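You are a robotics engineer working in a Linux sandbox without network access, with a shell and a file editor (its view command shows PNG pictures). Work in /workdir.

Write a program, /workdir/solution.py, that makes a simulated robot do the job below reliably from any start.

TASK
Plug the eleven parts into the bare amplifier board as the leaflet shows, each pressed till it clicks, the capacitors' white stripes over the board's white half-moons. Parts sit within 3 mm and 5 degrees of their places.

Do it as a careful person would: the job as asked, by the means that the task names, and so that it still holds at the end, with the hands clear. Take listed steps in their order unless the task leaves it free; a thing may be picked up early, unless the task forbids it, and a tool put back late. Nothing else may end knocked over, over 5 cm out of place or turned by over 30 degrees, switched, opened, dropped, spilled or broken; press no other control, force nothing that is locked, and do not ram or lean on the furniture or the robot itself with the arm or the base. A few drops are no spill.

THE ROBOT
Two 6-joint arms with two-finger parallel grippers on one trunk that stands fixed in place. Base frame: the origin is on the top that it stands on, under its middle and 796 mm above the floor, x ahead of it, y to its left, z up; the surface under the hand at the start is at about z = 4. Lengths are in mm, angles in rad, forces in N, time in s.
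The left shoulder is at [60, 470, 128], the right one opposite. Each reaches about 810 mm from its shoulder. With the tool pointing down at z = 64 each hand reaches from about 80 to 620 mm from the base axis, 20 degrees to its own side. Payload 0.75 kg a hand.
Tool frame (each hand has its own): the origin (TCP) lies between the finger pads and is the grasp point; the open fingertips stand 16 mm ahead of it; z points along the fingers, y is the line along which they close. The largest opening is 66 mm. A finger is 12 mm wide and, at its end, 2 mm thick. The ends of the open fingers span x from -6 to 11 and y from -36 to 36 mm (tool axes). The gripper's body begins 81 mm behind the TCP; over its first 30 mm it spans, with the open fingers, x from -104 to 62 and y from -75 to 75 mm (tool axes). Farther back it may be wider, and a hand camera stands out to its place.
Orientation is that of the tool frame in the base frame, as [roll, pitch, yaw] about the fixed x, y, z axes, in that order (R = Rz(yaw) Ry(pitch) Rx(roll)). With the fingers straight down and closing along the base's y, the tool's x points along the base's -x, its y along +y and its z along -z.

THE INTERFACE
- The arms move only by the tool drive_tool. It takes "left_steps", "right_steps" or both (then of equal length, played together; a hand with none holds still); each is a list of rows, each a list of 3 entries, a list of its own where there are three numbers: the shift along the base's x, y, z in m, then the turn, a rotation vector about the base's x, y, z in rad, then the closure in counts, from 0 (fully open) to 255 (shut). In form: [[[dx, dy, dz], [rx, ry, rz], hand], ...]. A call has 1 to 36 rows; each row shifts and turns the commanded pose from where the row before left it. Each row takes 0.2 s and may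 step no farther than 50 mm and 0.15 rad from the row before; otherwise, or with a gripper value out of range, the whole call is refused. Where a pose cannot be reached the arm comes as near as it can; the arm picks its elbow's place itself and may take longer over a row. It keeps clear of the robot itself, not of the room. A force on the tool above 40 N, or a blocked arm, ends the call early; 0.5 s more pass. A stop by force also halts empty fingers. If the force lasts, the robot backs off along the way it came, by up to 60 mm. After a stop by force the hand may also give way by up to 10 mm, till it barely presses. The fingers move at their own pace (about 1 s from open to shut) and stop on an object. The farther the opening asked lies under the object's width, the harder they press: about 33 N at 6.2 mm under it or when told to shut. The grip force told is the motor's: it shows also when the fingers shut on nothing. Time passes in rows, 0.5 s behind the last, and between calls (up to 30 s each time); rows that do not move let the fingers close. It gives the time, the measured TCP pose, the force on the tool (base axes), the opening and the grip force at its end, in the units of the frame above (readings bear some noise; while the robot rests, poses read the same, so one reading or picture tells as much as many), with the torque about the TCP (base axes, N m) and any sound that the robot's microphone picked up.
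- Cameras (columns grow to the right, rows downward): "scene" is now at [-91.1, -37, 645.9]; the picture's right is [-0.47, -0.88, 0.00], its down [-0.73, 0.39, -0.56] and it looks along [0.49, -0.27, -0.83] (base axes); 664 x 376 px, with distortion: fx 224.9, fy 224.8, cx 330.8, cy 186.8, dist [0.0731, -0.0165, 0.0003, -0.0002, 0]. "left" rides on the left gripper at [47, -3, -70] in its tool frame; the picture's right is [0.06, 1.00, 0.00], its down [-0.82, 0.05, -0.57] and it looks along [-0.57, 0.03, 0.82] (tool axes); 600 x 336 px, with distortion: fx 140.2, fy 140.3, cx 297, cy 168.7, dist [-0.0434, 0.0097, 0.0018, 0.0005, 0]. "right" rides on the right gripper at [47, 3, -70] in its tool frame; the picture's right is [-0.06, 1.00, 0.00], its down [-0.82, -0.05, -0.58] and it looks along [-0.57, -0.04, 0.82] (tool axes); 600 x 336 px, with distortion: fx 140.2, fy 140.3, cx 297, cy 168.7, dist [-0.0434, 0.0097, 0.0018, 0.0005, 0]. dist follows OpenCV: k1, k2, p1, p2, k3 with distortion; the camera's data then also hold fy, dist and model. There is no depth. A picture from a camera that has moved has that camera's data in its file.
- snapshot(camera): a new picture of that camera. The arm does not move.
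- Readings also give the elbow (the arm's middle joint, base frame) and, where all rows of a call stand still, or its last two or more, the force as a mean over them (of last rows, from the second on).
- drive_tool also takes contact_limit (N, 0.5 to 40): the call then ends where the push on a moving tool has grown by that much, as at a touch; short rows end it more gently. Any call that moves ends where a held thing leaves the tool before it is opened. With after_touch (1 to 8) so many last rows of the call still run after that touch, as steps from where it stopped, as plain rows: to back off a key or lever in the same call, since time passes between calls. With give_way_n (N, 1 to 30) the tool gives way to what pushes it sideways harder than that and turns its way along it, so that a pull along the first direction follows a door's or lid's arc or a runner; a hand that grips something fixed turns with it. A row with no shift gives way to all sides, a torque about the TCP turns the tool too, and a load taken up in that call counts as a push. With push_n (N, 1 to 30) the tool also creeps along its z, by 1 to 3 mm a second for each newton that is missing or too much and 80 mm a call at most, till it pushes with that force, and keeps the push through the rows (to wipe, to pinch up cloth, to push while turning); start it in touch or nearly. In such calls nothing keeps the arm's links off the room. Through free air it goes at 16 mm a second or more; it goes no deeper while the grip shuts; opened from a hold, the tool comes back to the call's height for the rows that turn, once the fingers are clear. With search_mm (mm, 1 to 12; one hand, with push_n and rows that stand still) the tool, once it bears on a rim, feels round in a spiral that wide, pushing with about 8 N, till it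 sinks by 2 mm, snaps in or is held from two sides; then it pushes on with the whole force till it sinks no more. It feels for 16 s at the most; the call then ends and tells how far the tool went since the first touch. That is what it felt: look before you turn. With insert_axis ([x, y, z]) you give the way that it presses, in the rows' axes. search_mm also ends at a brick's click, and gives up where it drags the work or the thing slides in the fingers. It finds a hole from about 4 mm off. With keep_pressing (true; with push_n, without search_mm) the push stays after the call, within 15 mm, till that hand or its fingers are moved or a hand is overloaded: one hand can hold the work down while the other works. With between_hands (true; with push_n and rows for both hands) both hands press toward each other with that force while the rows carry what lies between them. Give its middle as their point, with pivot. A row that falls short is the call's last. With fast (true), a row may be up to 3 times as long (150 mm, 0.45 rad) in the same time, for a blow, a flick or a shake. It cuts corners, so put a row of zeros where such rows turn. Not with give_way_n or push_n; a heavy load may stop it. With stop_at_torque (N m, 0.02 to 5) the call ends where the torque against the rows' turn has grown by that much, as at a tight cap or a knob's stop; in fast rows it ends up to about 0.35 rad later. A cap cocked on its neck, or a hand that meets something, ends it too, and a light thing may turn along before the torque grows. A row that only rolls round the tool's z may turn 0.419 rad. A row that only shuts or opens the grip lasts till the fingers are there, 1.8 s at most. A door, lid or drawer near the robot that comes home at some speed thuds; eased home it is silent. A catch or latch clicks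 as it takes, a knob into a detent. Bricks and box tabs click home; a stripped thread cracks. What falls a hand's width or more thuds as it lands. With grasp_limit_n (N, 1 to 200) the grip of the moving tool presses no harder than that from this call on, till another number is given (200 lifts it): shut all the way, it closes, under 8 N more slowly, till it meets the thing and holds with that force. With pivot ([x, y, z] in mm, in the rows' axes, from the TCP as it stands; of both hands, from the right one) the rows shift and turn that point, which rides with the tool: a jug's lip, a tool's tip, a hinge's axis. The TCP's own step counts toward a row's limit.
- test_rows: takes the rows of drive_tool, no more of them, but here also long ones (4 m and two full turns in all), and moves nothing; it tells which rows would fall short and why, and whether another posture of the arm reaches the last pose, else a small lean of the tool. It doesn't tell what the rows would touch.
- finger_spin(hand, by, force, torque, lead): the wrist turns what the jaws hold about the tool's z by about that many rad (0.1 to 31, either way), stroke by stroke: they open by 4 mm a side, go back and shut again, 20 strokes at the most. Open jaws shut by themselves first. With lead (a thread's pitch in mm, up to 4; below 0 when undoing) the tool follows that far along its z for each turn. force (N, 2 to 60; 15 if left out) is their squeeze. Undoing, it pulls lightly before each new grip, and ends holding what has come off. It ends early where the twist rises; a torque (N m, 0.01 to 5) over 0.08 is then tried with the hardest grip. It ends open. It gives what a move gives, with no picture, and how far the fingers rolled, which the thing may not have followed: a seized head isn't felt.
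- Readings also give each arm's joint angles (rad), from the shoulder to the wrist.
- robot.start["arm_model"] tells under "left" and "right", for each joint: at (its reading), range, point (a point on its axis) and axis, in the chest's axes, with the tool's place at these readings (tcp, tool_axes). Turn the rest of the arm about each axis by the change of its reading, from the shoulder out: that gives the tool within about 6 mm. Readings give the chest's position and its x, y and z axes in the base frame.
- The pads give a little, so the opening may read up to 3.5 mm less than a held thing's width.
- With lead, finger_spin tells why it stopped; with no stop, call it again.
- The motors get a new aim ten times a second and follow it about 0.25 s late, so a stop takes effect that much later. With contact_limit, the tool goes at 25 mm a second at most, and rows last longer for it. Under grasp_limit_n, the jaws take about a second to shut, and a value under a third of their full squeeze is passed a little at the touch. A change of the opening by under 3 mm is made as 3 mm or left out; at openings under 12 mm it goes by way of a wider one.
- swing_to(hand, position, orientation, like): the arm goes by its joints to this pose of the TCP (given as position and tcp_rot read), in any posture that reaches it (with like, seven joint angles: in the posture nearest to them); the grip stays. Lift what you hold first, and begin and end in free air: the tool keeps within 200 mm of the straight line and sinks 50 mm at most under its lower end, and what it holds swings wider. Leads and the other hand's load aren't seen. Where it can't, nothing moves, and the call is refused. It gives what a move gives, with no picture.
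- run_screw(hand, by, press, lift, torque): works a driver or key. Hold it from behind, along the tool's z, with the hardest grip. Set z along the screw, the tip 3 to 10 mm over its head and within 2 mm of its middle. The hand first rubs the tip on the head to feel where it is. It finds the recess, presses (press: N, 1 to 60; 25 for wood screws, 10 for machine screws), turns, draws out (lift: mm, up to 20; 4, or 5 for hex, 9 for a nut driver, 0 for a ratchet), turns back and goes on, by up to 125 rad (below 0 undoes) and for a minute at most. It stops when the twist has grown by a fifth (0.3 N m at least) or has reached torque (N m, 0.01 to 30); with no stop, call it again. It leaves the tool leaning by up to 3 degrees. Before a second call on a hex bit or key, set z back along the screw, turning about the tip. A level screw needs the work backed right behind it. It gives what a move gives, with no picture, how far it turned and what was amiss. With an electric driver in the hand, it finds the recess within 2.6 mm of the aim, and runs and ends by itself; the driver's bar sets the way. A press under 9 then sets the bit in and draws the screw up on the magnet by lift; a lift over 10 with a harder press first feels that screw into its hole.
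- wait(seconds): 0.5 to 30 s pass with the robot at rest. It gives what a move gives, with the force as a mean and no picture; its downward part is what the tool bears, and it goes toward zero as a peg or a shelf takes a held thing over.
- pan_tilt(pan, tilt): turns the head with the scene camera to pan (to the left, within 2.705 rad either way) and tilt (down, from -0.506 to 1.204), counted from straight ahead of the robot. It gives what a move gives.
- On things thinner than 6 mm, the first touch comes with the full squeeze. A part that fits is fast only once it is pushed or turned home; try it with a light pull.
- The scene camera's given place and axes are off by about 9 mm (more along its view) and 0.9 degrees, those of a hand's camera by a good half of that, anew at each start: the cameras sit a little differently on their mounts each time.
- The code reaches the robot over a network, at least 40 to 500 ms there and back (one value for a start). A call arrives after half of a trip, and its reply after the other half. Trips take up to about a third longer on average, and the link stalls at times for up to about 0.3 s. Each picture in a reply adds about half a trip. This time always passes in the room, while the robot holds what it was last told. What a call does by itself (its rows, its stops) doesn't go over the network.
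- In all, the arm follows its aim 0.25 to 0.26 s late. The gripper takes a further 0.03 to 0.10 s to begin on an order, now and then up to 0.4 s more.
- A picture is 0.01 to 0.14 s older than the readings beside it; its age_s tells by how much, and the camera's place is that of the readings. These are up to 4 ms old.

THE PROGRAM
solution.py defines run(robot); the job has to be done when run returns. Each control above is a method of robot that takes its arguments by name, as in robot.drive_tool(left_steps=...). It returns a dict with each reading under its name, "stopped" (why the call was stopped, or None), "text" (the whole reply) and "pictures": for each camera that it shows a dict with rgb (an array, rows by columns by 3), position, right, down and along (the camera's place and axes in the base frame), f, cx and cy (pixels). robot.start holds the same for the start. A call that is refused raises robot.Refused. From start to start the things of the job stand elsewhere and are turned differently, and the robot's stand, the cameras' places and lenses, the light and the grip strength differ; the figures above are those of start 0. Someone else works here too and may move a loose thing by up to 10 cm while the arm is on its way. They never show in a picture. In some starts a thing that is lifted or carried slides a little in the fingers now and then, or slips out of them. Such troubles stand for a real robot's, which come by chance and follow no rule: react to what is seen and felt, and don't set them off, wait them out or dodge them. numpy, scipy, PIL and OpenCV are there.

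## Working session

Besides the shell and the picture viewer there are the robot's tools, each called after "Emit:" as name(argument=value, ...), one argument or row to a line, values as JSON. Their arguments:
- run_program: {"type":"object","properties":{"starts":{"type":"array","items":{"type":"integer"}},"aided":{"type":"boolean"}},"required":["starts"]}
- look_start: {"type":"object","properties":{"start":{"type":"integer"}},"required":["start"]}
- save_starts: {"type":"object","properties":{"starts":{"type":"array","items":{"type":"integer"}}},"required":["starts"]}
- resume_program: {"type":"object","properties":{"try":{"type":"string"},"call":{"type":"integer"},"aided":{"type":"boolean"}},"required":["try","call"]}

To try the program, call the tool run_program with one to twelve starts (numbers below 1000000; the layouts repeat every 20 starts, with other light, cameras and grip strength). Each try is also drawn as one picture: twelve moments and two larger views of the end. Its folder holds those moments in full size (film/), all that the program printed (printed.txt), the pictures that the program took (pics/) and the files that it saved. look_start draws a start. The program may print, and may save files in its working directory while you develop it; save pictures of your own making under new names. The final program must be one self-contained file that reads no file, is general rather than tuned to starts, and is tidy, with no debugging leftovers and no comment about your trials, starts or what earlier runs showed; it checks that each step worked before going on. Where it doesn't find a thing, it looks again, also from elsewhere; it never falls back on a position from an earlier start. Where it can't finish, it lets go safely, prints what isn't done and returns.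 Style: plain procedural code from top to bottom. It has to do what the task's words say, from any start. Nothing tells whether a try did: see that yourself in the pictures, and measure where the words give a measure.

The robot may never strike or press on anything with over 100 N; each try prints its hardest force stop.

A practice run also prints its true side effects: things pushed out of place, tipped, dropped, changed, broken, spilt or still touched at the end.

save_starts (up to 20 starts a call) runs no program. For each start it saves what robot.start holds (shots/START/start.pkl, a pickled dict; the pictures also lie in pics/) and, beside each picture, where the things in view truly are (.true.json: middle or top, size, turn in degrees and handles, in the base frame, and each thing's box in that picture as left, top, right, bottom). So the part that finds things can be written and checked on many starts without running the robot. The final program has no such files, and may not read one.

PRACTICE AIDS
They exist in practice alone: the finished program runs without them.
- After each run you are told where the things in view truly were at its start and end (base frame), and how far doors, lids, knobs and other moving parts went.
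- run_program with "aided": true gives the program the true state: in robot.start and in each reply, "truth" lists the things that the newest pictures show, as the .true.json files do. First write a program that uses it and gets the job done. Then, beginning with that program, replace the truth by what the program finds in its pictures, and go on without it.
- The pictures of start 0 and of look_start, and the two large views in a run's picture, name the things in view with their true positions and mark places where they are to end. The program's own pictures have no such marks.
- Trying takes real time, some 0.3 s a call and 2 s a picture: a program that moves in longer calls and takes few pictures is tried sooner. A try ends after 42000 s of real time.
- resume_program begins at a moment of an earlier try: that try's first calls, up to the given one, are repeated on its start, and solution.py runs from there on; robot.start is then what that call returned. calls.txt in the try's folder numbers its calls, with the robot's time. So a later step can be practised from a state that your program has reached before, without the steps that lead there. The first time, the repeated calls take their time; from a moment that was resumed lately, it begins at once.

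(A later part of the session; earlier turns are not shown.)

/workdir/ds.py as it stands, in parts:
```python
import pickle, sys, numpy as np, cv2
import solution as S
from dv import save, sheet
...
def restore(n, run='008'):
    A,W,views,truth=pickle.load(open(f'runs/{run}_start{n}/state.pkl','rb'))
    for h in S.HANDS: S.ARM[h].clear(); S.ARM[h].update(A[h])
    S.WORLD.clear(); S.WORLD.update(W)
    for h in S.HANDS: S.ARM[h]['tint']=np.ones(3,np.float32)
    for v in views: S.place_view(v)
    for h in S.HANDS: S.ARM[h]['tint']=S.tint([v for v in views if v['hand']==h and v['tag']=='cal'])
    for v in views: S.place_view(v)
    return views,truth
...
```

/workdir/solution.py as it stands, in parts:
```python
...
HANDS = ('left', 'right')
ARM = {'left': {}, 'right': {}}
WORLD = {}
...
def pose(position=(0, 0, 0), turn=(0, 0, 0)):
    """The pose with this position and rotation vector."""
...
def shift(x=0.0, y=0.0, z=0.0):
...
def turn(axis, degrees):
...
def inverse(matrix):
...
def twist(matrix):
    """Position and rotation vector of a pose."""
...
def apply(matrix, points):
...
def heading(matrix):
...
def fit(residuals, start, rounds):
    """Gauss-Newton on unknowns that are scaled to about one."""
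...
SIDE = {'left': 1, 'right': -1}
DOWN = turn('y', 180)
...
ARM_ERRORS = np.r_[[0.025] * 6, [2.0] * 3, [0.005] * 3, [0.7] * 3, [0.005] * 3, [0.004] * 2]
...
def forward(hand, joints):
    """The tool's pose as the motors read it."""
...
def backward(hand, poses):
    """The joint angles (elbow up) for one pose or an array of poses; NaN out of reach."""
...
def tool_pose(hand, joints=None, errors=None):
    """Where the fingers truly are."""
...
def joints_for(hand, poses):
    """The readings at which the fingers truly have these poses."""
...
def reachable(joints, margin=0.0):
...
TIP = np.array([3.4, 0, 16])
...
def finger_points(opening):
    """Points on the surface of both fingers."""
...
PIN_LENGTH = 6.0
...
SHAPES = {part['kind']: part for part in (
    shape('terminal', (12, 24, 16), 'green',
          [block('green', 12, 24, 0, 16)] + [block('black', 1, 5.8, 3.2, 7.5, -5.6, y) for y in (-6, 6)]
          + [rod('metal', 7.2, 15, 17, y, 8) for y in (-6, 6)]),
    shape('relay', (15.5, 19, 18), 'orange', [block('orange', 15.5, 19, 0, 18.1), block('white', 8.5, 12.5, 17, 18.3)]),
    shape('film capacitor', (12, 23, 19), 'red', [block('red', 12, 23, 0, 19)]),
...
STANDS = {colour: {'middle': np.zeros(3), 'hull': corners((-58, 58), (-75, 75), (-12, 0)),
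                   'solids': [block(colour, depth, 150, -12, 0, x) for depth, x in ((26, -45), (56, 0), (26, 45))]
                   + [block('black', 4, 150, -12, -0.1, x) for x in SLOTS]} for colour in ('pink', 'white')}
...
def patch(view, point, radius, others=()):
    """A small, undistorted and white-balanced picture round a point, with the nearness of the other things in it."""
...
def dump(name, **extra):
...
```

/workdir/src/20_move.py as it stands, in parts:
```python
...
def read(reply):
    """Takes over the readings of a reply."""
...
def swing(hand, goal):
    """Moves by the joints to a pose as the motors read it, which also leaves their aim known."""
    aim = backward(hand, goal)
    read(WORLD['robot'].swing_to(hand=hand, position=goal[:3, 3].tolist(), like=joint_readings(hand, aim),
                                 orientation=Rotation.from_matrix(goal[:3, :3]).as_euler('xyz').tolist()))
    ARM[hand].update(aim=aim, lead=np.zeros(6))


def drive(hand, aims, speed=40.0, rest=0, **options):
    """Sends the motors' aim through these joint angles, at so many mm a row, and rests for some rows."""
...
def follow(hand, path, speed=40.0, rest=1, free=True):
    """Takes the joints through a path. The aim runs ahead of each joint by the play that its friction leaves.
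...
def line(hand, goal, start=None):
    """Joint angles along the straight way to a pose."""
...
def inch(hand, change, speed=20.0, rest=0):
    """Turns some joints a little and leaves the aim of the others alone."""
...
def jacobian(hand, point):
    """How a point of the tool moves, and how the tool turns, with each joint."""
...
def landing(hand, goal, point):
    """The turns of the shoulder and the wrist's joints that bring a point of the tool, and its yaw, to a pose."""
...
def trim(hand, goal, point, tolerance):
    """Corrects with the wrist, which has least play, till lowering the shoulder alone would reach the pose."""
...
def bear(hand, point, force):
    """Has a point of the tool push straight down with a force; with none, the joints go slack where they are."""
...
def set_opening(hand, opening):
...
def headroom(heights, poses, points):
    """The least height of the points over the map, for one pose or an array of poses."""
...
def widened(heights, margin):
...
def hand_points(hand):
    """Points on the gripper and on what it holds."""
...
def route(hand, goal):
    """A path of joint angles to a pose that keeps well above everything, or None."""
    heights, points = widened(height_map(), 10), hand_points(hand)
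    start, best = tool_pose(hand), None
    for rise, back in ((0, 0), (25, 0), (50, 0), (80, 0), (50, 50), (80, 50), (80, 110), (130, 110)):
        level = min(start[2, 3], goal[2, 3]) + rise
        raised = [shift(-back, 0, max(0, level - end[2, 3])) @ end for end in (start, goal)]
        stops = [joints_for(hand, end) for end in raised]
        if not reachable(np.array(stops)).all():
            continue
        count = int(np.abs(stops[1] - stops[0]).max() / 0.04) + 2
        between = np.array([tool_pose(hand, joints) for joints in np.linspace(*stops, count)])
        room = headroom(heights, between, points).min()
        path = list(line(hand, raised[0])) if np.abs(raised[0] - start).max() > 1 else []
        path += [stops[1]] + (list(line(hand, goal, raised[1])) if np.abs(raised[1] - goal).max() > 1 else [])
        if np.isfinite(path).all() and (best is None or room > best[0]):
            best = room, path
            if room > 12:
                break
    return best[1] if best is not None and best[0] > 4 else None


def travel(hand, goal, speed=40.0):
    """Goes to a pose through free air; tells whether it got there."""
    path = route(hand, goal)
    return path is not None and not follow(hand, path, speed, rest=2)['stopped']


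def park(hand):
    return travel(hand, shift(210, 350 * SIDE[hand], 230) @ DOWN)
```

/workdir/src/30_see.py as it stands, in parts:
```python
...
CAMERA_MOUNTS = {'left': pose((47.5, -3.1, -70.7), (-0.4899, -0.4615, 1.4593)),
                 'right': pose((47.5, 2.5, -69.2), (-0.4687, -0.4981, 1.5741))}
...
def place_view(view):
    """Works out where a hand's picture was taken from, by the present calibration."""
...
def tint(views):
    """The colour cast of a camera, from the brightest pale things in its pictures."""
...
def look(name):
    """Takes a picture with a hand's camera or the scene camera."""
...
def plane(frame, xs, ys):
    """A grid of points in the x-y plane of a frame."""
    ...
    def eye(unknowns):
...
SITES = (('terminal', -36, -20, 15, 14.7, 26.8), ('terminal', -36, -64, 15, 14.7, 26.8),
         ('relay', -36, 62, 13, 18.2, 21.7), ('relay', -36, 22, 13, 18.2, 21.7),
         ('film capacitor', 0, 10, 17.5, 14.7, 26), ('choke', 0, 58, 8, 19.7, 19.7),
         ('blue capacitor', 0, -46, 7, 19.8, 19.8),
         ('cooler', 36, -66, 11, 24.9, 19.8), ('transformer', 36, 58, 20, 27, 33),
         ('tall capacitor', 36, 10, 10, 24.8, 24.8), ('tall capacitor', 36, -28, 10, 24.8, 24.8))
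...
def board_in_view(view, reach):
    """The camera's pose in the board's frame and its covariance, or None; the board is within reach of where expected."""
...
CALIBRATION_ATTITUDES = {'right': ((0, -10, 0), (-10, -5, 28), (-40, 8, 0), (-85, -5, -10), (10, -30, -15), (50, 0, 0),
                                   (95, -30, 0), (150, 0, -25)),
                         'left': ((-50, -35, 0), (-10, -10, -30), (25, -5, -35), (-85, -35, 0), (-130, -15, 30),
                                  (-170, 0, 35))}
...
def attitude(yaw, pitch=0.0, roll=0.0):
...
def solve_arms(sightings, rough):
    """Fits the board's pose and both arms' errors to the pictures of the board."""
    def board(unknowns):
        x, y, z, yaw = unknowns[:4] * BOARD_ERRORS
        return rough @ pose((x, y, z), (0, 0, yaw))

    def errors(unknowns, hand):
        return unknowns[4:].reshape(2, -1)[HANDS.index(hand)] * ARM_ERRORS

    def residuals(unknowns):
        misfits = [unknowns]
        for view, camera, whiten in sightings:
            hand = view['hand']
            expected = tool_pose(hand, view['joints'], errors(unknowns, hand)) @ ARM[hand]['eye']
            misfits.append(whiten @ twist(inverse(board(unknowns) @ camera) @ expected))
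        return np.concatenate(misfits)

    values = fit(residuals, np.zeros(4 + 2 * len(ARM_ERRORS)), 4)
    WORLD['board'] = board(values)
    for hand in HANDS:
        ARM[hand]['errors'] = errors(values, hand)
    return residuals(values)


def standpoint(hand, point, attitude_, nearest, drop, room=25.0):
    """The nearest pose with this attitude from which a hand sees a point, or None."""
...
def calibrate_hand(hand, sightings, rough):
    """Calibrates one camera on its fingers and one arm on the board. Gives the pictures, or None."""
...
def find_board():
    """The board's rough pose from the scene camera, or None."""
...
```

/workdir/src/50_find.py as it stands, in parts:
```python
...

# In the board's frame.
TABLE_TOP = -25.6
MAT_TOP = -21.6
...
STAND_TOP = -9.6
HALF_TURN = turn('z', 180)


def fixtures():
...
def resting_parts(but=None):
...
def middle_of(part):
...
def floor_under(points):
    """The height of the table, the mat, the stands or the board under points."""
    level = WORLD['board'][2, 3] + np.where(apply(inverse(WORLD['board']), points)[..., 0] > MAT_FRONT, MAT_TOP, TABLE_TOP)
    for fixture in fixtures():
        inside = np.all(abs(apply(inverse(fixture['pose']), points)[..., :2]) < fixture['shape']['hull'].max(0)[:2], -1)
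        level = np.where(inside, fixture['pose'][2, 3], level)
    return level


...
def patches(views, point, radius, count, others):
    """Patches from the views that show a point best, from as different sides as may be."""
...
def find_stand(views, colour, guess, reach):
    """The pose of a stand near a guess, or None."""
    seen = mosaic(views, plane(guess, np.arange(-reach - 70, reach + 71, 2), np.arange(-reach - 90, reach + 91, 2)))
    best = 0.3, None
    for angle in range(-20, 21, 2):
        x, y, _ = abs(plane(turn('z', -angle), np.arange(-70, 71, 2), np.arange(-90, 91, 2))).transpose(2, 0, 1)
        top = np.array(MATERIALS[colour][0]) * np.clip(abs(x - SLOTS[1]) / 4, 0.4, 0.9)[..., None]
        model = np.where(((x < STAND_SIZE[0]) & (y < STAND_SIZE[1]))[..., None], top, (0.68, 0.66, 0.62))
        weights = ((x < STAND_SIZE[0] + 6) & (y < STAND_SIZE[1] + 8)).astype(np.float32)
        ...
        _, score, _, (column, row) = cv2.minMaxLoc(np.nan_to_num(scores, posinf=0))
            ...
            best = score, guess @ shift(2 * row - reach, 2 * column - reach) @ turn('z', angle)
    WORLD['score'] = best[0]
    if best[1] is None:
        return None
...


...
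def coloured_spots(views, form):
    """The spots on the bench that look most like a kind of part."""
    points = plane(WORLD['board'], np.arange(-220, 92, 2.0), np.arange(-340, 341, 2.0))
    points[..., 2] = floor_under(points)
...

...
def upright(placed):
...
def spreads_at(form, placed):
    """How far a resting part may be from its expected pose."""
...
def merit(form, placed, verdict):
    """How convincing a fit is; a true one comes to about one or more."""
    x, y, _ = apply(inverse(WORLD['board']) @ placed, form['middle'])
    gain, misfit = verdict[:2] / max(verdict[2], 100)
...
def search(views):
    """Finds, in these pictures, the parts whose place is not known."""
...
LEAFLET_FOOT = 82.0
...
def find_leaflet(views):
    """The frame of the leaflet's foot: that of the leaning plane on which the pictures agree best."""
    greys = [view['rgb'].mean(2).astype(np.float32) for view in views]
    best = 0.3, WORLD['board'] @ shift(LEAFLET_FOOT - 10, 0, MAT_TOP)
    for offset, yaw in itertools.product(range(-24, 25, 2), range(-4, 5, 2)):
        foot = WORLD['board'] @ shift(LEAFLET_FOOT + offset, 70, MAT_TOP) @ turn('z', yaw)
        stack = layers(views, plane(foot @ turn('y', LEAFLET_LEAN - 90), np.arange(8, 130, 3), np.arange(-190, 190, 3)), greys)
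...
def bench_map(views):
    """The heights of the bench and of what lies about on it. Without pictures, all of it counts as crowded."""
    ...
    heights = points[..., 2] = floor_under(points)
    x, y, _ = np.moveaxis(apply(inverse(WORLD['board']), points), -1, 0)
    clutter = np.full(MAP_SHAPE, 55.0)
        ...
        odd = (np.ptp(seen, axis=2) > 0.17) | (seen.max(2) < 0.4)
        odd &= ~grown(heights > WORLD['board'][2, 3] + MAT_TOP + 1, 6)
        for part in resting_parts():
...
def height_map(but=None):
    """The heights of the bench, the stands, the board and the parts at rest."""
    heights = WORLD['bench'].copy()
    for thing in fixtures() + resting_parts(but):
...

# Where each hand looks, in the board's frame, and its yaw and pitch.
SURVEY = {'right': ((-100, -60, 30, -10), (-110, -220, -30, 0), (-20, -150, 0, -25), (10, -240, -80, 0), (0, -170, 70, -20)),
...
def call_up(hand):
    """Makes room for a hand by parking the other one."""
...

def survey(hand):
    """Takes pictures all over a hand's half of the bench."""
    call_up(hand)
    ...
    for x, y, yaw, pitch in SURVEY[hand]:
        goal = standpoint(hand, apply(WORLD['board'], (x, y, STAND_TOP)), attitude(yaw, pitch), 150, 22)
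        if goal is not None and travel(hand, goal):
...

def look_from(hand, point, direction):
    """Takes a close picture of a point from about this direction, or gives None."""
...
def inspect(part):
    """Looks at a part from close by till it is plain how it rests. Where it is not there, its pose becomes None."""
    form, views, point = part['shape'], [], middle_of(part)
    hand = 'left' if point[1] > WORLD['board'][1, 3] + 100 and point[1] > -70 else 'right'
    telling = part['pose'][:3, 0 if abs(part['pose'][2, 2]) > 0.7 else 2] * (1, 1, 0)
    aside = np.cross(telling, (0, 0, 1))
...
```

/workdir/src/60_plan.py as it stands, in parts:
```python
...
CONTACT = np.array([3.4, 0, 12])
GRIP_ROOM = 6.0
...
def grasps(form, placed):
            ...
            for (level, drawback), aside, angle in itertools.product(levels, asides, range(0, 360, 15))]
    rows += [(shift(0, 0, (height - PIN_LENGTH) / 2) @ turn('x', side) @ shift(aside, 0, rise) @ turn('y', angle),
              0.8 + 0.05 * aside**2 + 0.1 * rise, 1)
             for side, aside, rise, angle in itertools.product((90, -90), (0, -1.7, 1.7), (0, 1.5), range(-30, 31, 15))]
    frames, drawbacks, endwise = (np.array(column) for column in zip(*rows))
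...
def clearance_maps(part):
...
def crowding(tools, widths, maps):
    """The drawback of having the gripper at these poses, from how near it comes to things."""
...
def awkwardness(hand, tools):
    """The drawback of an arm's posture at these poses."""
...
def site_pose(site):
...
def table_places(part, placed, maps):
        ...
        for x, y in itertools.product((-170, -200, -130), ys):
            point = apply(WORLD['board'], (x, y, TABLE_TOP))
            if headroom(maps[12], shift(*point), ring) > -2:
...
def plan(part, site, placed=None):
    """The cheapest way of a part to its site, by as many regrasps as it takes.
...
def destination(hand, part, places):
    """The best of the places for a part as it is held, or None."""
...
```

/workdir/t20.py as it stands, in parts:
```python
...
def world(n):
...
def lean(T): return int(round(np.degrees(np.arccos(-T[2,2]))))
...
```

```bash
cd /workdir && python - <<'E'
def sub(f,a,b,n=1):
    s=open(f).read(); assert a in s,(f,a); open(f,'w').write(s.replace(a,b) if n==0 else s.replace(a,b,n))
sub('src/20_move.py','''    aim = backward(hand, goal)
    read(WORLD['robot'].swing_to(hand=hand, position=goal[:3, 3].tolist(), like=joint_readings(hand, aim),
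''','''    aim, mirror = backward(hand, goal), -SIDE[hand]
    like = np.insert(aim * [mirror, 1, 1, mirror, 1, mirror], 2, 0)
    read(WORLD['robot'].swing_to(hand=hand, position=goal[:3, 3].tolist(), like=like.tolist(),
''')
sub('src/20_move.py','''def park(hand):
    return travel(hand, shift(210, 350 * SIDE[hand], 230) @ DOWN)''','''def over(hand, goal, least):
    """The pose over a goal, by so many mm at least, at which the hand is clear of everything."""
    rise = 14 - headroom(widened(height_map(), 10), goal, hand_points(hand))
    options = [shift(z=height) @ goal for height in np.linspace(max(rise, least), least, 5)]
    return next((option for option in options if reachable(joints_for(hand, option), 0.02)), options[-1])


def rise(hand, least=20.0):
    """Takes a hand straight up into free air."""
    path = line(hand, over(hand, tool_pose(hand), least))
    return follow(hand, path[reachable(path)], 12)


def parking_pose(hand):
    return shift(210, 350 * SIDE[hand], 230) @ DOWN


def park(hand):
    return travel(hand, parking_pose(hand))''')
sub('src/20_move.py','''    rise = 14 - headroom(widened(height_map(), 10), goal, hand_points(hand))
    options = [shift(z=height) @ goal for height in np.linspace(max(rise, least), least, 5)]''','''    needed = 14 - headroom(widened(height_map(), 10), goal, hand_points(hand))
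    options = [shift(z=height) @ goal for height in np.linspace(max(needed, least), least, 5)]''')
sub('src/20_move.py','''    for rise, back in ((0, 0), (25, 0), (50, 0), (80, 0), (50, 50), (80, 50), (80, 110), (130, 110)):
        level = min(start[2, 3], goal[2, 3]) + rise''','''    for lift, back in ((0, 0), (25, 0), (50, 0), (80, 0), (50, 50), (80, 50), (80, 110), (130, 110)):
        level = min(start[2, 3], goal[2, 3]) + lift''')
# bench frame separate from the board
s=open('src/50_find.py').read()
s=s.replace("# In the board's frame.\n","# In the bench's frame, which is where the board lies at first.\n").replace("HALF_TURN = turn('z', 180)\n","")
s=s.replace("    WORLD['score'] = best[0]\n","")
s=s.replace("WORLD['bench']","WORLD['heights']")
for a in ("level = WORLD['board'][2, 3] + np.where(apply(inverse(WORLD['board'])","points = plane(WORLD['board'], np.arange(-220","x, y, _ = apply(inverse(WORLD['board']) @ placed","best = 0.3, WORLD['board'] @ shift(LEAFLET_FOOT","foot = WORLD['board'] @","x, y, _ = np.moveaxis(apply(inverse(WORLD['board'])","heights > WORLD['board'][2, 3] + MAT_TOP","apply(WORLD['board'], (x, y, STAND_TOP))"):
    assert a in s,a; s=s.replace(a,a.replace("'board'","'bench'"))
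s=s.replace("in the board's frame, and its yaw","in the bench's frame, and its yaw")
s=s.replace('''def survey(hand):
    """Takes pictures all over a hand's half of the bench."""''','''def survey(hand, twisted=0.0):
    """Takes pictures all over a hand's half of the bench, with the hand turned by so many degrees more."""''').replace("attitude(yaw, pitch), 150, 22)","attitude(yaw + twisted, pitch), 150, 22)")
s=s.replace("    hand = 'left' if point[1] > WORLD['board'][1, 3] + 100 and point[1] > -70 else 'right'\n","    hand = nearer_hand(point)\n")
s=s.replace('''def look_from(hand, point, direction):''','''def nearer_hand(point):
    return 'left' if point[1] > max(WORLD['bench'][1, 3] + 100, -70) else 'right'


def look_from(hand, point, direction):''')
s+='''

def refit(part, views, slack=0.05):
    """Corrects a resting part's pose from pictures; tells whether it is still there."""
    form, placed = part['shape'], part['pose']
    pieces = patches(views, middle_of(part), np.linalg.norm(form['size']) / 2 + 8, 3, fixtures() + resting_parts(part))
    spreads = spreads_at(form, placed) if upright(placed) else (3, 3, 0.5, 0.02, 0.02, 0.08)
    fitted, verdict = match(pieces, form, placed, spreads, (2, 1, 0.5, 0, 0), slack=slack)
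    if merit(form, fitted, verdict) < 0.6:
        return False
    part['pose'] = fitted
    return True


def move_fixture(old, new, parts):
    for part in parts:
        part['pose'] = new @ inverse(old) @ part['pose']
    return new


def track_board(view, reach):
    """Corrects the pose of the board, and of the parts in it, from a picture; tells whether it was seen."""
    found = board_in_view(view, reach)
    if found is None:
        return False
    whiten = np.linalg.cholesky(np.linalg.inv(found[1] + np.diag([0.05] * 3 + [0.0005] * 3) ** 2)).T
    level = shift(z=WORLD['bench'][2, 3] - WORLD['board'][2, 3]) @ WORLD['board']

    def board(unknowns):
        return level @ pose(unknowns[:3] * (reach, reach, 0.7), unknowns[3:] * (0.002, 0.002, reach / 200))

    def residuals(unknowns):
        return np.r_[whiten @ twist(inverse(board(unknowns) @ found[0]) @ view['camera']), unknowns]

    values = fit(residuals, np.zeros(6), 6) * (1, 1, 1, 0, 0, 1)
    inside = [part for part in resting_parts() if part['site'] is not None]
    WORLD['board'] = move_fixture(WORLD['board'], board(values), inside)
    return True


def locate_board(hand):
    """Looks for the board from well above; tells whether it was found."""
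    call_up(hand)
    for angles in CALIBRATION_ATTITUDES[hand][:4]:
        goal = standpoint(hand, WORLD['board'][:3, 3], attitude(*angles), 220, 28, 45)
        if goal is not None and travel(hand, goal) and track_board(look(hand), 110):
            return True
    return False


def track_stand(stand, view, point):
    """Corrects the pose of a stand from a close picture of a point on it; tells whether it was seen there."""
    others = resting_parts() + [{'shape': part['shape'], 'pose': view['tool'] @ part['in hand']}
                                for part in [ARM[view['hand']]['held']] if part is not None]
    pieces = patches([view], point, 45, 1, others)
    fitted, verdict = match(pieces, stand['shape'], stand['pose'], (3, 2, 0.3, 1e-4, 1e-4, 0.02), (2, 1, 0.5, 0, 0), slack=0.05)
    stand['pose'] = fitted
    return verdict[1] < verdict[2]


def take_stock(views):
    """Finds the leaflet, the stands and the loose parts in pictures of the whole bench."""
    WORLD['leaflet'] = find_leaflet(views)
    WORLD['stands'] = []
    for colour, y in (('pink', 200), ('white', -200)):
        placed = find_stand(views, colour, WORLD['bench'] @ shift(0, y, STAND_TOP), 120)
        if placed is not None:
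            WORLD['stands'].append({'shape': STANDS[colour], 'pose': placed})
    for part in resting_parts():
        if part['site'] is None and not refit(part, views, 0.6):
            part['pose'] = None
    search(views)
    WORLD['heights'] = bench_map(views)


def look_round(twisted):
    """Goes over the whole bench again."""
    WORLD['heights'] = bench_map([])
    locate_board('right')
    take_stock(survey('right', twisted) + survey('left', twisted))
'''
open('src/50_find.py','w').write(s)
sub('src/60_plan.py',"apply(WORLD['board'], (x, y, TABLE_TOP))","apply(WORLD['bench'], (x, y, TABLE_TOP))")
sub('src/60_plan.py','''    rows += [(shift(0, 0, (height - PIN_LENGTH) / 2) @ turn('x', side) @ shift(aside, 0, rise) @ turn('y', angle),
              0.8 + 0.05 * aside**2 + 0.1 * rise, 1)
             for side, aside, rise, angle in itertools.product((90, -90), (0, -1.7, 1.7), (0, 1.5), range(-30, 31, 15))]''','''    rows += [(shift(0, 0, (height - PIN_LENGTH) / 2) @ turn('x', side) @ turn('z', skew) @ shift(aside, 0, up) @ turn('y', angle),
              0.8 + 0.05 * aside**2 + 0.1 * up + 0.04 * abs(skew), 1)
             for side, skew, aside, up, angle in itertools.product((90, -90), (0, -12, 12, -22, 22), (0, -1.7, 1.7), (0, 1.5),
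                                                                   range(-30, 31, 15))]''')
sub('src/30_see.py','''    WORLD['board'] = board(values)
''','''    WORLD['board'] = WORLD['bench'] = board(values)
''')
E
cat > src/65_handle.py <<'E'


# ---------------------------------------------------------------- taking and placing parts

PRESS_FORCES = (15, 21, 27, 32, 36)


def lowest(placed, points):
    return apply(placed, points)[:, 2].min()


def roomy_opening(part, tool, width):
    """The widest opening, up to well over a part's width, that leaves the fingers clear at a pose."""
    heights = widened(height_map(part), 3)
    return width + next((room for room in (16, 11) if headroom(heights, tool, finger_points(width + room)) > 1), GRIP_ROOM)


def holding(hand):
    """Tells whether the part is still between the fingers; if not, its place is unknown."""
    part = ARM[hand]['held']
    if part is not None and ARM[hand]['opening'] < 7:
        part['last seen'] = apply(tool_pose(hand), CONTACT)
        ARM[hand]['held'] = None
    return ARM[hand]['held'] is not None


def clamped(form, in_hand):
    """Where the shut fingers have a part. Also gives the grip's frame, and the spreads of the part's pose in it."""
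    if abs(in_hand[2, 1] * 0 + in_hand[1, 2]) > 0.7:
        ends = apply(in_hand, form['hull'])[:, 1]
        return shift(y=-(ends.min() + ends.max()) / 2) @ in_hand, np.eye(4), (2, 1, 2, 0.1, 0.15, 0.15)
    across = in_hand[1, :3] * (1, 1, 0)
    if not form['round']:
        across *= abs(across) == abs(across).max()
    square = pose(turn=np.cross(in_hand[:3, :3] @ across / np.linalg.norm(across), (0, 1, 0)))
    in_hand = shift(*CONTACT) @ square @ shift(*-CONTACT) @ in_hand
    in_hand[1, 3] = 0
    frame = turn('y', np.degrees(np.arctan2(in_hand[0, 2], in_hand[2, 2])))
    return in_hand, frame, (2, 0.3, 1.2, 0.02, 0.08, 0.1 if form['round'] and form['kind'] != 'choke' else 0.02)


def measure_grip(hand, view):
    """Corrects the held part's pose in the fingers from a picture; tells whether it was made out."""
    part = ARM[hand]['held']
    form = part['shape']
    prior, frame, spreads = clamped(form, part['in hand'])
    close = dict(view, camera=inverse(frame) @ ARM[hand]['eye'], free=np.ones_like(view['free']))
    prior = inverse(frame) @ prior
    pieces = [patch(close, apply(prior, form['middle']), np.linalg.norm(form['size']) / 2 + 10)]
    placed, verdict = match(pieces, form, prior, spreads, (2, 1, 0.5, 0, 0), slack=0.05)
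    part['grip verdict'] = verdict
    part['in hand'] = frame @ placed
    return True


def pick(part, hand, grasp, width):
    """Takes a part by a grasp and lifts it; tells whether the hand holds it. A part that is gone loses its pose."""
    form = part['shape']
    call_up(hand)
    set_opening(hand, roomy_opening(part, part['pose'] @ grasp, width))
    fingers = finger_points(ARM[hand]['opening'])
    clear = apply(part['pose'], form['hull'])[:, 2].max() - lowest(part['pose'] @ grasp, fingers)
    if not travel(hand, over(hand, part['pose'] @ grasp, clear + 20)):
        part['failed'].append((hand, grasp))
        return False
    for height in (clear + 5, 0):
        if not refit(part, [look(hand)]):
            part['sure'] = False
            rise(hand)
            return False
        goal = part['pose'] @ grasp
        if height:
            follow(hand, line(hand, shift(z=height) @ goal), 12)
    follow(hand, line(hand, shift(z=clear + 2) @ goal), 10, free=False)
    follow(hand, line(hand, goal), 5, rest=2, free=False)
    trim(hand, goal, CONTACT, 1.2)
    if tool_pose(hand)[2, 3] > goal[2, 3] + 1:
        inch(hand, landing(hand, goal, CONTACT) * [0, 1, 0, 0, 0, 0], 5)
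    if tool_pose(hand)[2, 3] < goal[2, 3] + 3:
        set_opening(hand, 0)
        if abs(ARM[hand]['opening'] + 1.2 - width) < 3.5:
            part.update({'in hand': clamped(form, inverse(tool_pose(hand)) @ part['pose'])[0], 'pose': None, 'failed': []})
            ARM[hand]['held'] = part
            rise(hand)
            return holding(hand)
        set_opening(hand, width + GRIP_ROOM)
    part['failed'].append((hand, grasp))
    part['sure'] = False
    rise(hand)
    return False


def let_go(hand):
    """Opens the fingers without a load on them, and lifts the hand clear."""
    part = ARM[hand]['held']
    for _ in range(2):
        bear(hand, CONTACT, 0)
    part['pose'], ARM[hand]['held'] = tool_pose(hand) @ part['in hand'], None
    set_opening(hand, min(roomy_opening(part, tool_pose(hand), ARM[hand]['opening'] + 1.2), ARM[hand]['opening'] + 12))
    rise(hand)


def aim_at(hand, place, reach):
    """Measures the grip and the place in a new picture. Gives the tool's pose there, or None."""
    part, view = ARM[hand]['held'], look(hand)
    if not measure_grip(hand, view):
        return None
    if place['kind'] == 'board':
        if not track_board(view, reach):
            return None
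        place['pose'] = site_pose(place['site']) @ turn('z', place['turn'])
    elif place['kind'] == 'slot':
        if not track_stand(place['stand'], view, place['pose'][:3, 3]):
            return None
        place['pose'] = place['stand']['pose'] @ place['local']
    return place['pose'] @ inverse(part['in hand'])


def height_over(hand, place):
    """How far the underside of the held part is above its place."""
    return (tool_pose(hand) @ ARM[hand]['held']['in hand'])[2, 3] - place['pose'][2, 3]


def enter_pins(hand, place, goal):
    """Lowers the held part's pins into their holes or slot, feeling for them if need be; tells whether they went in."""
    pins = apply(ARM[hand]['held']['in hand'], (0, 0, -PIN_LENGTH))
    follow(hand, line(hand, shift(z=PIN_LENGTH + 3.5) @ goal), 6)
    trim(hand, shift(z=PIN_LENGTH) @ goal, pins, 0.5)
    inch(hand, landing(hand, shift(z=-1) @ goal, pins) * [0, 1, 0, 0, 0, 0], 3, rest=1)
    if height_over(hand, place) > 2.5:
        bear(hand, pins, 5)
    if height_over(hand, place) > 3.3 and holding(hand):
        reply = drive(hand, [], rest=10, push_n=8, search_mm=4, insert_axis=[0, 0, -1])
        ARM[hand]['astray'] = not reply['stopped']
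    return holding(hand) and height_over(hand, place) < 3.3


def press(hand, point):
    """Pushes down harder and harder; tells whether something clicked."""
    for force in PRESS_FORCES:
        if 'snap' in WORLD['heard'] or bear(hand, point, force)['stopped']:
            break
    return 'snap' in WORLD['heard']


def put(hand, place):
    """Brings the held part to a place and lets go of it there; tells whether that was done."""
    part = ARM[hand]['held']
    goal = place['pose'] @ inverse(part['in hand'])
    if not travel(hand, over(hand, goal, 30)) or not holding(hand):
        return False
    goal = aim_at(hand, place, 12)
    if goal is None:
        return False
    follow(hand, line(hand, shift(z=PIN_LENGTH + 9) @ goal), 10)
    goal = aim_at(hand, place, 3) if holding(hand) else None
    WORLD['heard'] = [sound for sound in WORLD['heard'] if sound != 'snap']
    if goal is not None and place['kind'] == 'table':
        follow(hand, line(hand, shift(z=3) @ goal), 6)
        inch(hand, landing(hand, shift(z=-2.5) @ goal, CONTACT) * [0, 1, 0, 0, 0, 0], 3, rest=1)
    elif goal is None or not enter_pins(hand, place, goal):
        rise(hand)
        if ARM[hand].pop('astray', False):
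            swing(hand, forward(hand, ARM[hand]['joints']))
        return False
    if place['kind'] == 'board':
        part.update(site=place['site'], fast=press(hand, apply(part['in hand'], (0, 0, 0))))
    let_go(hand)
    if ARM[hand].pop('astray', False):
        swing(hand, forward(hand, ARM[hand]['joints']))
    if place['kind'] != 'table':
        part['pose'] = place['pose']
    part['sure'] = refit(part, [look(hand)]) and place['kind'] != 'table'
    return True


def press_on_top(part):
    """Presses a part that stands in its holes with the shut fingertips; tells whether it clicked."""
    hand, top = 'right', apply(part['pose'], (0, 0, part['shape']['size'][2]))
    goals = np.array([shift(*top) @ attitude(yaw, pitch) @ shift(*-TIP)
                      for yaw, pitch in itertools.product(range(-180, 180, 30), (0, -12, 12))])
    costs = awkwardness(hand, goals) + crowding(goals, np.zeros(len(goals)), clearance_maps(part)) + 10 * goals[:, 2, 2]
    goal = goals[np.argmin(costs)]
    call_up(hand)
    set_opening(hand, 0)
    if not travel(hand, over(hand, goal, 25)):
        return False
    seen = part['pose']
    if not refit(part, [look(hand)]):
        return False
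    goal = shift(*(part['pose'] - seen)[:3, 3]) @ goal
    follow(hand, line(hand, shift(z=4) @ goal), 8)
    trim(hand, goal, TIP, 0.8)
    inch(hand, landing(hand, shift(z=-3) @ goal, TIP) * [0, 1, 0, 0, 0, 0], 3)
    clicked = press(hand, TIP)
    bear(hand, TIP, 0)
    rise(hand)
    return clicked
E
cat > src/70_main.py <<'E'


# ---------------------------------------------------------------- the job

def start_up(robot):
    """Parks both arms out of the scene camera's way."""
    WORLD.clear()
    WORLD.update(robot=robot, stands=[], parts=[], heard=[])
    for hand in HANDS:
        ARM[hand] = {'errors': np.zeros(len(ARM_ERRORS)), 'eye': CAMERA_MOUNTS[hand], 'tint': np.ones(3, np.float32),
                     'closure': 0, 'held': None, 'bias': np.zeros(6)}
    for hand in HANDS:
        swing(hand, parking_pose(hand))


def explore():
    """Calibrates the arms and finds everything on the bench; tells whether that worked."""
    rough = WORLD['board'] = WORLD['bench'] = find_board()
    if rough is None:
        return False
    sightings, views = [], []
    for hand in ('right', 'left'):
        WORLD['leaflet'] = WORLD['bench'] @ shift(LEAFLET_FOOT - 10, 0, MAT_TOP)
        WORLD['heights'] = bench_map([])
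        call_up(hand)
        taken = calibrate_hand(hand, sightings, rough)
        if taken is None:
            return False
        taken += survey(hand)
        ARM[hand]['tint'] = tint(taken)
        views += taken
    kinds = ('terminal', 'terminal', 'relay', 'relay', 'transformer', 'film capacitor', 'choke', 'blue capacitor',
             'tall capacitor', 'tall capacitor', 'cooler')
    WORLD['parts'] = [{'shape': SHAPES[kind], 'pose': None, 'site': None, 'fast': False, 'not at': [], 'failed': []}
                      for kind in kinds]
    take_stock([place_view(view) for view in views])
    return True


def fetch(site):
    """Gets a part for a site into a hand. Gives the hand and the places that it may go to, or None."""
    loose = [part for part in WORLD['parts'] if part['shape']['kind'] == SITES[site][0] and not part['fast']]
    for part in loose:
        if part['pose'] is not None and not (part['sure'] and (upright(part['pose']) or part.get('inspected'))):
            inspect(part)
            part['inspected'] = True
    choices = [(plan(part, site), part) for part in loose if part['pose'] is not None]
    choice, part = min(choices, key=lambda entry: entry[0]['cost'], default=({'cost': np.inf}, None))
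    if not np.isfinite(choice['cost']):
        WORLD['rounds'] = WORLD.get('rounds', 0) + 1
        look_round(20 * (WORLD['rounds'] % 3 - 1))
        return None
    if not pick(part, choice['hand'], choice['grasp'], choice['width']):
        return None
    part.update(site=None, inspected=False)
    return choice['hand'], choice['places']


def deliver(hand, places):
    """Puts the held part down at the best place that will take it."""
    part, misses = ARM[hand]['held'], 0
    measure_grip(hand, look(hand))
    while holding(hand):
        place = destination(hand, part, places)
        if place is None or misses > 5:
            let_go(hand)
            part['sure'] = False
        elif not put(hand, place):
            misses += 1
            place['remaining'] += 0.5
    return part


def fill(site):
    """Plugs a part into a site; tells whether it clicked in."""
    for _ in range(10):
        fetched = fetch(site)
        if fetched is None:
            continue
        part = deliver(*fetched)
        if part['site'] == site and not part['fast']:
            part['fast'] = press_on_top(part)
        if part['fast']:
            return True
    return False


def job(robot):
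    start_up(robot)
    if not explore():
        print('Not done: the board was not found, no part is plugged in.')
        return
    missing = [SITES[site][0] for site in range(len(SITES)) if not fill(site)]
    for hand in HANDS:
        park(hand)
    if missing:
        print('Not plugged in:', ', '.join(missing))
E
sed -i 's/abs(in_hand\[2, 1\] \* 0 + in_hand\[1, 2\])/abs(in_hand[1, 2])/' src/65_handle.py
cat > devlog.py <<'E'


import pickle, time, traceback, sys as _sys
DEV = {'clock': 0, 'n': 0, 'depth': 0}
class Logged:
    def __init__(s,robot):
        s.r=robot; s.start=robot.start; s.Refused=robot.Refused; s.f=open('log.pkl','wb')
    def __getattr__(s,n):
        def call(**k):
            o=getattr(s.r,n)(**k); DEV['n']+=1; DEV['clock']=o.get('clock',DEV['clock']); DEV['last']=o
            pickle.dump((n,k,dict(o)),s.f); s.f.flush()
            h='left' if 'left_steps' in k else 'right'
            if o.get('stopped') or o.get('heard'): note('   !!',h,o.get('heard'),str(o.get('stopped'))[:110],o.get('the %s tool went since the first touch'%h,''))
            elif 'search_mm' in k: note('   !! search ended',o.get('the %s tool went since the first touch'%h,''))
            return o
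        return call
def note(*a):
    with open('trace.txt','a') as f: print('%3d %6.1f'%(DEV['n'],DEV['clock']),' '*DEV['depth'],*a,file=f)
def brief(x):
    if isinstance(x,np.ndarray) and x.shape==(4,4): return 'T%s/%d/%d'%(x[:3,3].round(1),np.degrees(np.arccos(np.clip(x[2,2],-1,1))),heading(x))
    if isinstance(x,np.ndarray): return str(x.round(2)) if x.size<8 else 'arr'
    if isinstance(x,dict):
        if 'site' in x and 'shape' in x: return x['shape']['kind'][:5]+'@'+(brief(x['pose']) if x['pose'] is not None else 'None')+('' if x.get('sure') else '?')
        if 'remaining' in x: return x['kind']+brief(x['pose'])
        if 'grasp' in x: return 'plan(%.2f %s w%.0f)'%(x['cost'],x['hand'],x['width'])
        if 'text' in x: return ''
        return 'view' if 'rgb' in x else 'dict'
    if isinstance(x,(list,tuple)): return '['+' '.join(brief(y) for y in x[:3])+']' if len(x)<4 else '[%d]'%len(x)
    if isinstance(x,(float,np.floating)): return '%.2f'%x
    return str(x)
def snap_state(tag):
    def slim(d): return {k:v for k,v in d.items() if k not in ('robot','rays','heights')}
    pickle.dump((tag,DEV['n'],{h:slim(ARM[h]) for h in HANDS},slim(WORLD),WORLD['heights'].astype(np.float16) if tag in('fill',) else None),DEV['states']); DEV['states'].flush()
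def wrap(name,pre=False,extra=None,state=False):
    f=globals()[name]
    def g(*a,**k):
        if state: snap_state(name)
        if pre: note('>',name,*map(brief,a))
        before=extra(None,*a) if extra else None
        DEV['depth']+=1
        try: r=f(*a,**k)
        finally: DEV['depth']-=1
        note('<' if pre else '-',name,*(map(brief,a) if not pre else ()),'=',brief(r),extra([before],*a) if extra else '')
        return r
    globals()[name]=g
def delta(a,b): t=twist(b@inverse(a)); return '%s %s'%((b[:3,3]-a[:3,3]).round(1),np.degrees(t[3:]).round(1))
def x_grip(b,h,*a):
    p=ARM[h]['held']
    return p['in hand'].copy() if b is None else delta(b[0],p['in hand'])+' op %.1f '%ARM[h]['opening']+DEV.get('verdict','')
def x_refit(b,p,*a): return p['pose'].copy() if b is None else (delta(b[0],p['pose']) if p['pose'] is not None else '')+DEV.get('verdict','')
def x_board(b,*a): return WORLD['board'].copy() if b is None else delta(b[0],WORLD['board'])
def x_stand(b,s,*a): return s['pose'].copy() if b is None else delta(b[0],s['pose'])+DEV.get('verdict','')
def x_trim(b,h,goal,point,*a):
    m=jacobian(h,point)@(landing(h,goal,point)*[0,0,0,1,1,1]); s='%s dz %.1f'%(np.r_[m[:2],np.degrees(m[5])].round(1),(apply(tool_pose(h),point)-apply(goal,point))[2])
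    return s if b is None else b[0]+' -> '+s
def x_tool(b,h,point,*a):
    if b is None: return apply(tool_pose(h),point)
    return 'moved %s F %s'%((apply(tool_pose(h),point)-b[0]).round(1),DEV['last'][h+'_force'])
def x_enter(b,h,place,goal):
    if b is None or ARM[h]['held'] is None: return ''
    return 'off '+delta(place['pose'],tool_pose(h)@ARM[h]['held']['in hand'])
def x_inch(b,h,*a): return x_tool(b,h,CONTACT)
def x_open(b,h,*a): return '' if b is None else 'op %.1f'%ARM[h]['opening']
def x_part(b,p,*a): return '' if b is None else brief(p)+' merit %.2f'%p.get('merit',0)
def x_stock(b,*a): return '' if b is None else ''.join('\n           '+brief(p)+' %.2f'%p.get('merit',0) for p in WORLD['parts'] if not p['fast'])
_match=match
def match(*a,**k):
    r=_match(*a,**k); v=r[1]; DEV['verdict']=' g%.2f m%.2f n%d'%(v[0]/max(v[2],1),v[1]/max(v[2],1),v[2]); return r
_travel=travel
def travel(hand,goal,*a):
    r=_travel(hand,goal,*a)
    if not r: note('   travel failed',hand,brief(goal))
    return r
wrap('fill',True,state=True); wrap('pick',True,state=True); wrap('put',True,state=True); wrap('press_on_top',True); wrap('look_round',True,state=True); wrap('inspect',True,x_part,True)
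wrap('measure_grip',extra=x_grip,state=True); wrap('refit',extra=x_refit,state=True); wrap('track_board',extra=x_board); wrap('track_stand',extra=x_stand,state=True); wrap('trim',extra=x_trim)
wrap('bear',extra=x_tool); wrap('enter_pins',extra=x_enter); wrap('plan'); wrap('take_stock',extra=x_stock,state=True); wrap('set_opening',extra=x_open); wrap('swing'); wrap('locate_board')
def run(robot):
    np.set_printoptions(precision=2,suppress=True,linewidth=200)
    DEV['states']=open('states.pkl','wb'); t=time.process_time()
    try: job(Logged(robot))
    except Exception: note(traceback.format_exc()); print(traceback.format_exc()[-400:])
    note('cpu',time.process_time()-t); print('fast',sum(p['fast'] for p in WORLD['parts']))
E
cat > build.sh <<'E'
#!/bin/bash
# usage: build.sh [extra files]  (dev build)
cd /workdir; cat src/[0-8]*.py devlog.py "$@" > solution.py; python -m pyflakes solution.py 2>/dev/null; python -c "import solution"; cat src/[0-8]*.py > plain.py
E
./build.sh; sed -i 's/import solution as S/import plain as S/' ds.py; grep -n "bench'\]\|'score'" t*.py
```

```text
t13.py:8:        S.WORLD['stands'].append(dict(shape=S.STANDS[col],pose=T)); S.WORLD[col]=(S.WORLD['score'],time.time()-t)
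t19.py:5:    S.WORLD['leaflet']=S.find_leaflet(sv); print(n,S.twist(S.inverse(M@S.shift(441,-37+(truth[0]['centre'][1]+105)//50*50*(n!=31),4))@S.WORLD['leaflet']),S.WORLD['score'],time.time()-t)
t19.py:10:    S.WORLD['bench']=S.bench_map(sv); h=S.height_map()
t20.py:5:    if os.path.exists(f'w{n}.pkl'): S.WORLD.update(pickle.load(open(f'w{n}.pkl','rb'))); S.WORLD['bench']=S.bench_map(sv); return
t20.py:10:    S.WORLD['bench']=S.bench_map(sv); pickle.dump(S.WORLD,open(f'w{n}.pkl','wb'))
```

```bash
cd /workdir
sed -i "s/; S.WORLD\[col\]=(S.WORLD\['score'\],time.time()-t)//" t13.py
sed -i "s/S.WORLD\['bench'\]=S.bench_map(sv); return/S.WORLD['bench']=S.WORLD['board']; S.WORLD['heights']=S.bench_map(sv); return/" t20.py
sed -i "s/    S.WORLD.clear(); S.WORLD.update(W)/    S.WORLD.clear(); S.WORLD.update(W); S.WORLD['bench']=W['board']/" ds.py
cat > t22.py <<'E'
from t20 import *
for n in map(int,sys.argv[1:]):
    world(n); W=S.WORLD
    for h in S.HANDS: S.ARM[h].update(joints=S.joints_for(h,S.parking_pose(h)),held=None)
    for site,row in enumerate(S.SITES):
        part=[p for p in W['parts'] if p['shape']['kind']==row[0] and p['site'] is None][0]; out=[]; t=time.time(); bad=False
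        for step in range(5):
            pl=S.plan(part,site); h=pl['hand']; A=S.ARM[h]
            if not np.isfinite(pl['cost']): out.append('NONE'); break
            g=part['pose']@pl['grasp']; A['opening']=S.roomy_opening(part,g,pl['width']); room=A['opening']-pl['width']
            clear=S.apply(part['pose'],part['shape']['hull'])[:,2].max()-S.lowest(g,S.finger_points(A['opening']))
            H=S.over(h,g,clear+20); r1=S.route(h,H) is not None; l1=lean(g); sk=pl['grasp'][2,1]
            A['joints']=S.joints_for(h,g); part['in hand']=S.inverse(pl['grasp']); A['opening']=pl['width']-1.2; A['held']=part; part['pose']=None
            H2=S.over(h,g,20); A['joints']=S.joints_for(h,H2)
            d=S.destination(h,part,pl['places']); g2=d['pose']@pl['grasp']; H3=S.over(h,g2,30); r2=S.route(h,H3) is not None
            out.append(f"{pl['cost']:.1f}{h[0].upper()} w{pl['width']:.0f}+{room:.0f} {sk:.2f} {l1}>{lean(g2)} {d['kind']} up {(H-g)[2,3]:.0f},{(H2-g)[2,3]:.0f},{(H3-g2)[2,3]:.0f} {'' if r1 and r2 else (r1,r2)}")
            part['pose']=d['pose']; A['held']=None; A['opening']+=8; A['joints']=S.joints_for(h,S.over(h,g2,20)); bad|=not(r1 and r2)
            if d['kind']=='board': break
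        part['site']=site
        if len(out)>1 or pl['cost']>2 or bad: print(n,row[0][:4],' | '.join(out),'%.0fs'%(time.time()-t),flush=True)
E
(OMP_NUM_THREADS=1 python t22.py 40 24 > o1.txt 2>&1 &  OMP_NUM_THREADS=1 python t22.py 31 43 22 > o2.txt 2>&1; wait); cat o1.txt o2.txt
```

```text
40 rela 2.9L w19+16 0.00 31>45 board up 33,26,30  1s
40 film 4.4L w12+16 0.00 45>45 table up 42,20,30  | 2.5L w12+16 0.00 45>45 board up 38,20,30  3s
40 blue 6.7L w28+6 -0.93 29>30 table up 59,65,30  | 2.8R w13+16 0.00 45>45 board up 32,20,30  6s
24 term 4.3L w24+6 0.00 17>15 table up 28,26,30  | 2.7R w24+16 0.00 45>45 board up 29,20,30  2s
24 film 5.5R w25+16 0.98 2>0 table up 32,35,30  | 2.8R w23+16 0.00 45>45 slot up 29,20,30  | 1.0R w23+16 0.00 0>0 board up 34,20,30  3s
24 blue 6.1R w28+6 0.98 8>8 table up 32,28,30  | 2.8R w13+16 0.00 45>45 board up 32,20,30  5s
24 tran 2.5L w30+16 0.00 46>45 board up 37,20,30  1s
31 rela 3.7L w19+16 0.00 2>0 table up 29,20,30  | 2.6L w19+16 0.00 45>45 board up 31,20,30  3s
31 blue 6.1L w28+6 -1.00 23>22 table up 34,34,30  | 2.8R w13+16 0.00 45>45 board up 32,20,30  6s
31 tall 3.1L w18+16 0.00 47>45 slot up 34,20,30 (False, True) | 1.2R w18+16 0.00 15>15 board up 37,20,30  2s
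43 film 4.8R w23+6 0.00 46>45 table up 42,20,30  | 2.8L w23+16 0.00 45>45 slot up 29,20,30  | 1.0R w12+16 0.00 0>0 board up 34,20,30  3s
43 blue 3.5R w13+16 0.00 45>45 board up 32,20,30  4s
22 tall 3.8L w18+6 0.00 11>0 table up 35,25,30  | 2.6R w18+16 0.00 45>45 slot up 34,20,30  | 1.0R w18+16 0.00 0>0 board up 36,20,30  7s
```

```bash
cd /workdir && cat > t23.py <<'E'
from t20 import *
world(31); W=S.WORLD
for h in S.HANDS: S.ARM[h].update(joints=S.joints_for(h,S.parking_pose(h)),held=None)
for part in [p for p in W['parts'] if p['shape']['kind']=='tall capacitor']:
    pl=S.plan(part,9); h=pl['hand']; A=S.ARM[h]; g=part['pose']@pl['grasp']; A['opening']=34
    H=S.over(h,g,34); print(h,H,S.joints_for(h,H),S.route(h,H) is not None,S.headroom(S.widened(S.height_map(),10),H,S.hand_points(h)))
E
python t23.py; cat t21.py
```

```text
right [[  -0.9     0.43    0.    399.43]
 [   0.43    0.9    -0.   -247.83]
 [  -0.     -0.     -1.    101.06]
 [   0.      0.      0.      1.  ]] [ 0.56  0.23  1.71 -0.02  1.28  1.1 ] True 14.0
left [[ -0.17  -0.97   0.18 224.53]
 [ -0.67   0.24   0.71  59.36]
 [ -0.73  -0.    -0.69  54.53]
 [  0.     0.     0.     1.  ]] [-1.36  0.92  0.88  0.37  2.03 -2.58] True 19.533314
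from t20 import *
ims=[]
for n,k in ((24,'film'),(24,'blue'),(31,'blue'),(40,'relay'),(40,'blue'),(28,'film')):
    world(n); part=[p for p in S.WORLD['parts'] if p['shape']['kind'].startswith(k) and not S.upright(p['pose'])][0]; f=part['shape']
    maps=S.clearance_maps(part); G,w,d=S.grasps(f,part['pose']); T=part['pose']@G
    ok=np.flatnonzero((-T[:,2,2]>0.59)&(abs(T[:,2,1])<0.42)&np.isfinite(S.awkwardness('left',T)))
    hb=S.headroom(maps[3],T[ok],S.BODY_POINTS); hf=np.array([S.headroom(maps[0],T[i],S.finger_points(w[i]+2)) for i in ok])
    j=np.argmax(np.minimum(hb-5,hf)); print(n,k,tell(part['pose']),S.middle_of(part),len(ok),'body',hb[j],'fing',hf[j],'w',w[ok[j]],'lean',lean(T[ok[j]]),'bestbody',hb.max(),'bestf',hf.max(),S.WORLD['leaflet'][0,3])
    c=S.middle_of(part); g=S.plane(S.shift(*c),np.arange(45,-45,-.3),np.arange(45,-45,-.3)); ij=np.round(S.cells(g)).astype(int)
    im=cv2.applyColorMap(np.clip(maps[0][ij[...,0],ij[...,1]]*5,0,255).astype(np.uint8),cv2.COLORMAP_TURBO)[...,::-1].copy()
    for P,col in ((S.apply(part['pose'],f['hull']),(255,255,255)),(S.apply(T[ok[j]],S.finger_points(w[ok[j]]+2)[:72]),(255,0,255))):
        for p in P: cv2.circle(im,(int((45-(p[1]-c[1]))/.3),int((45-(p[0]-c[0]))/.3)),2,col,-1)
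    ims.append(im)
save('a',sheet(ims,6))
```

```bash
cd /workdir && python - <<'E'
def sub(f,a,b,n=1):
    s=open(f).read(); assert a in s,(f,a); open(f,'w').write(s.replace(a,b) if n==0 else s.replace(a,b,n))
sub('src/20_move.py','''def travel(hand, goal, speed=40.0):
    """Goes to a pose through free air; tells whether it got there."""
    path = route(hand, goal)
    return path is not None and not follow(hand, path, speed, rest=2)['stopped']
''','''def travel(hand, goal):
    """Goes to a pose through free air, by way of the parking pose if need be; tells whether it got there."""
    path = route(hand, goal)
    if path is None and not np.array_equal(goal, parking_pose(hand)) and park(hand):
        path = route(hand, goal)
    return path is not None and not follow(hand, path, rest=2)['stopped']
''')
E
./build.sh
```

```text
(no output)
```

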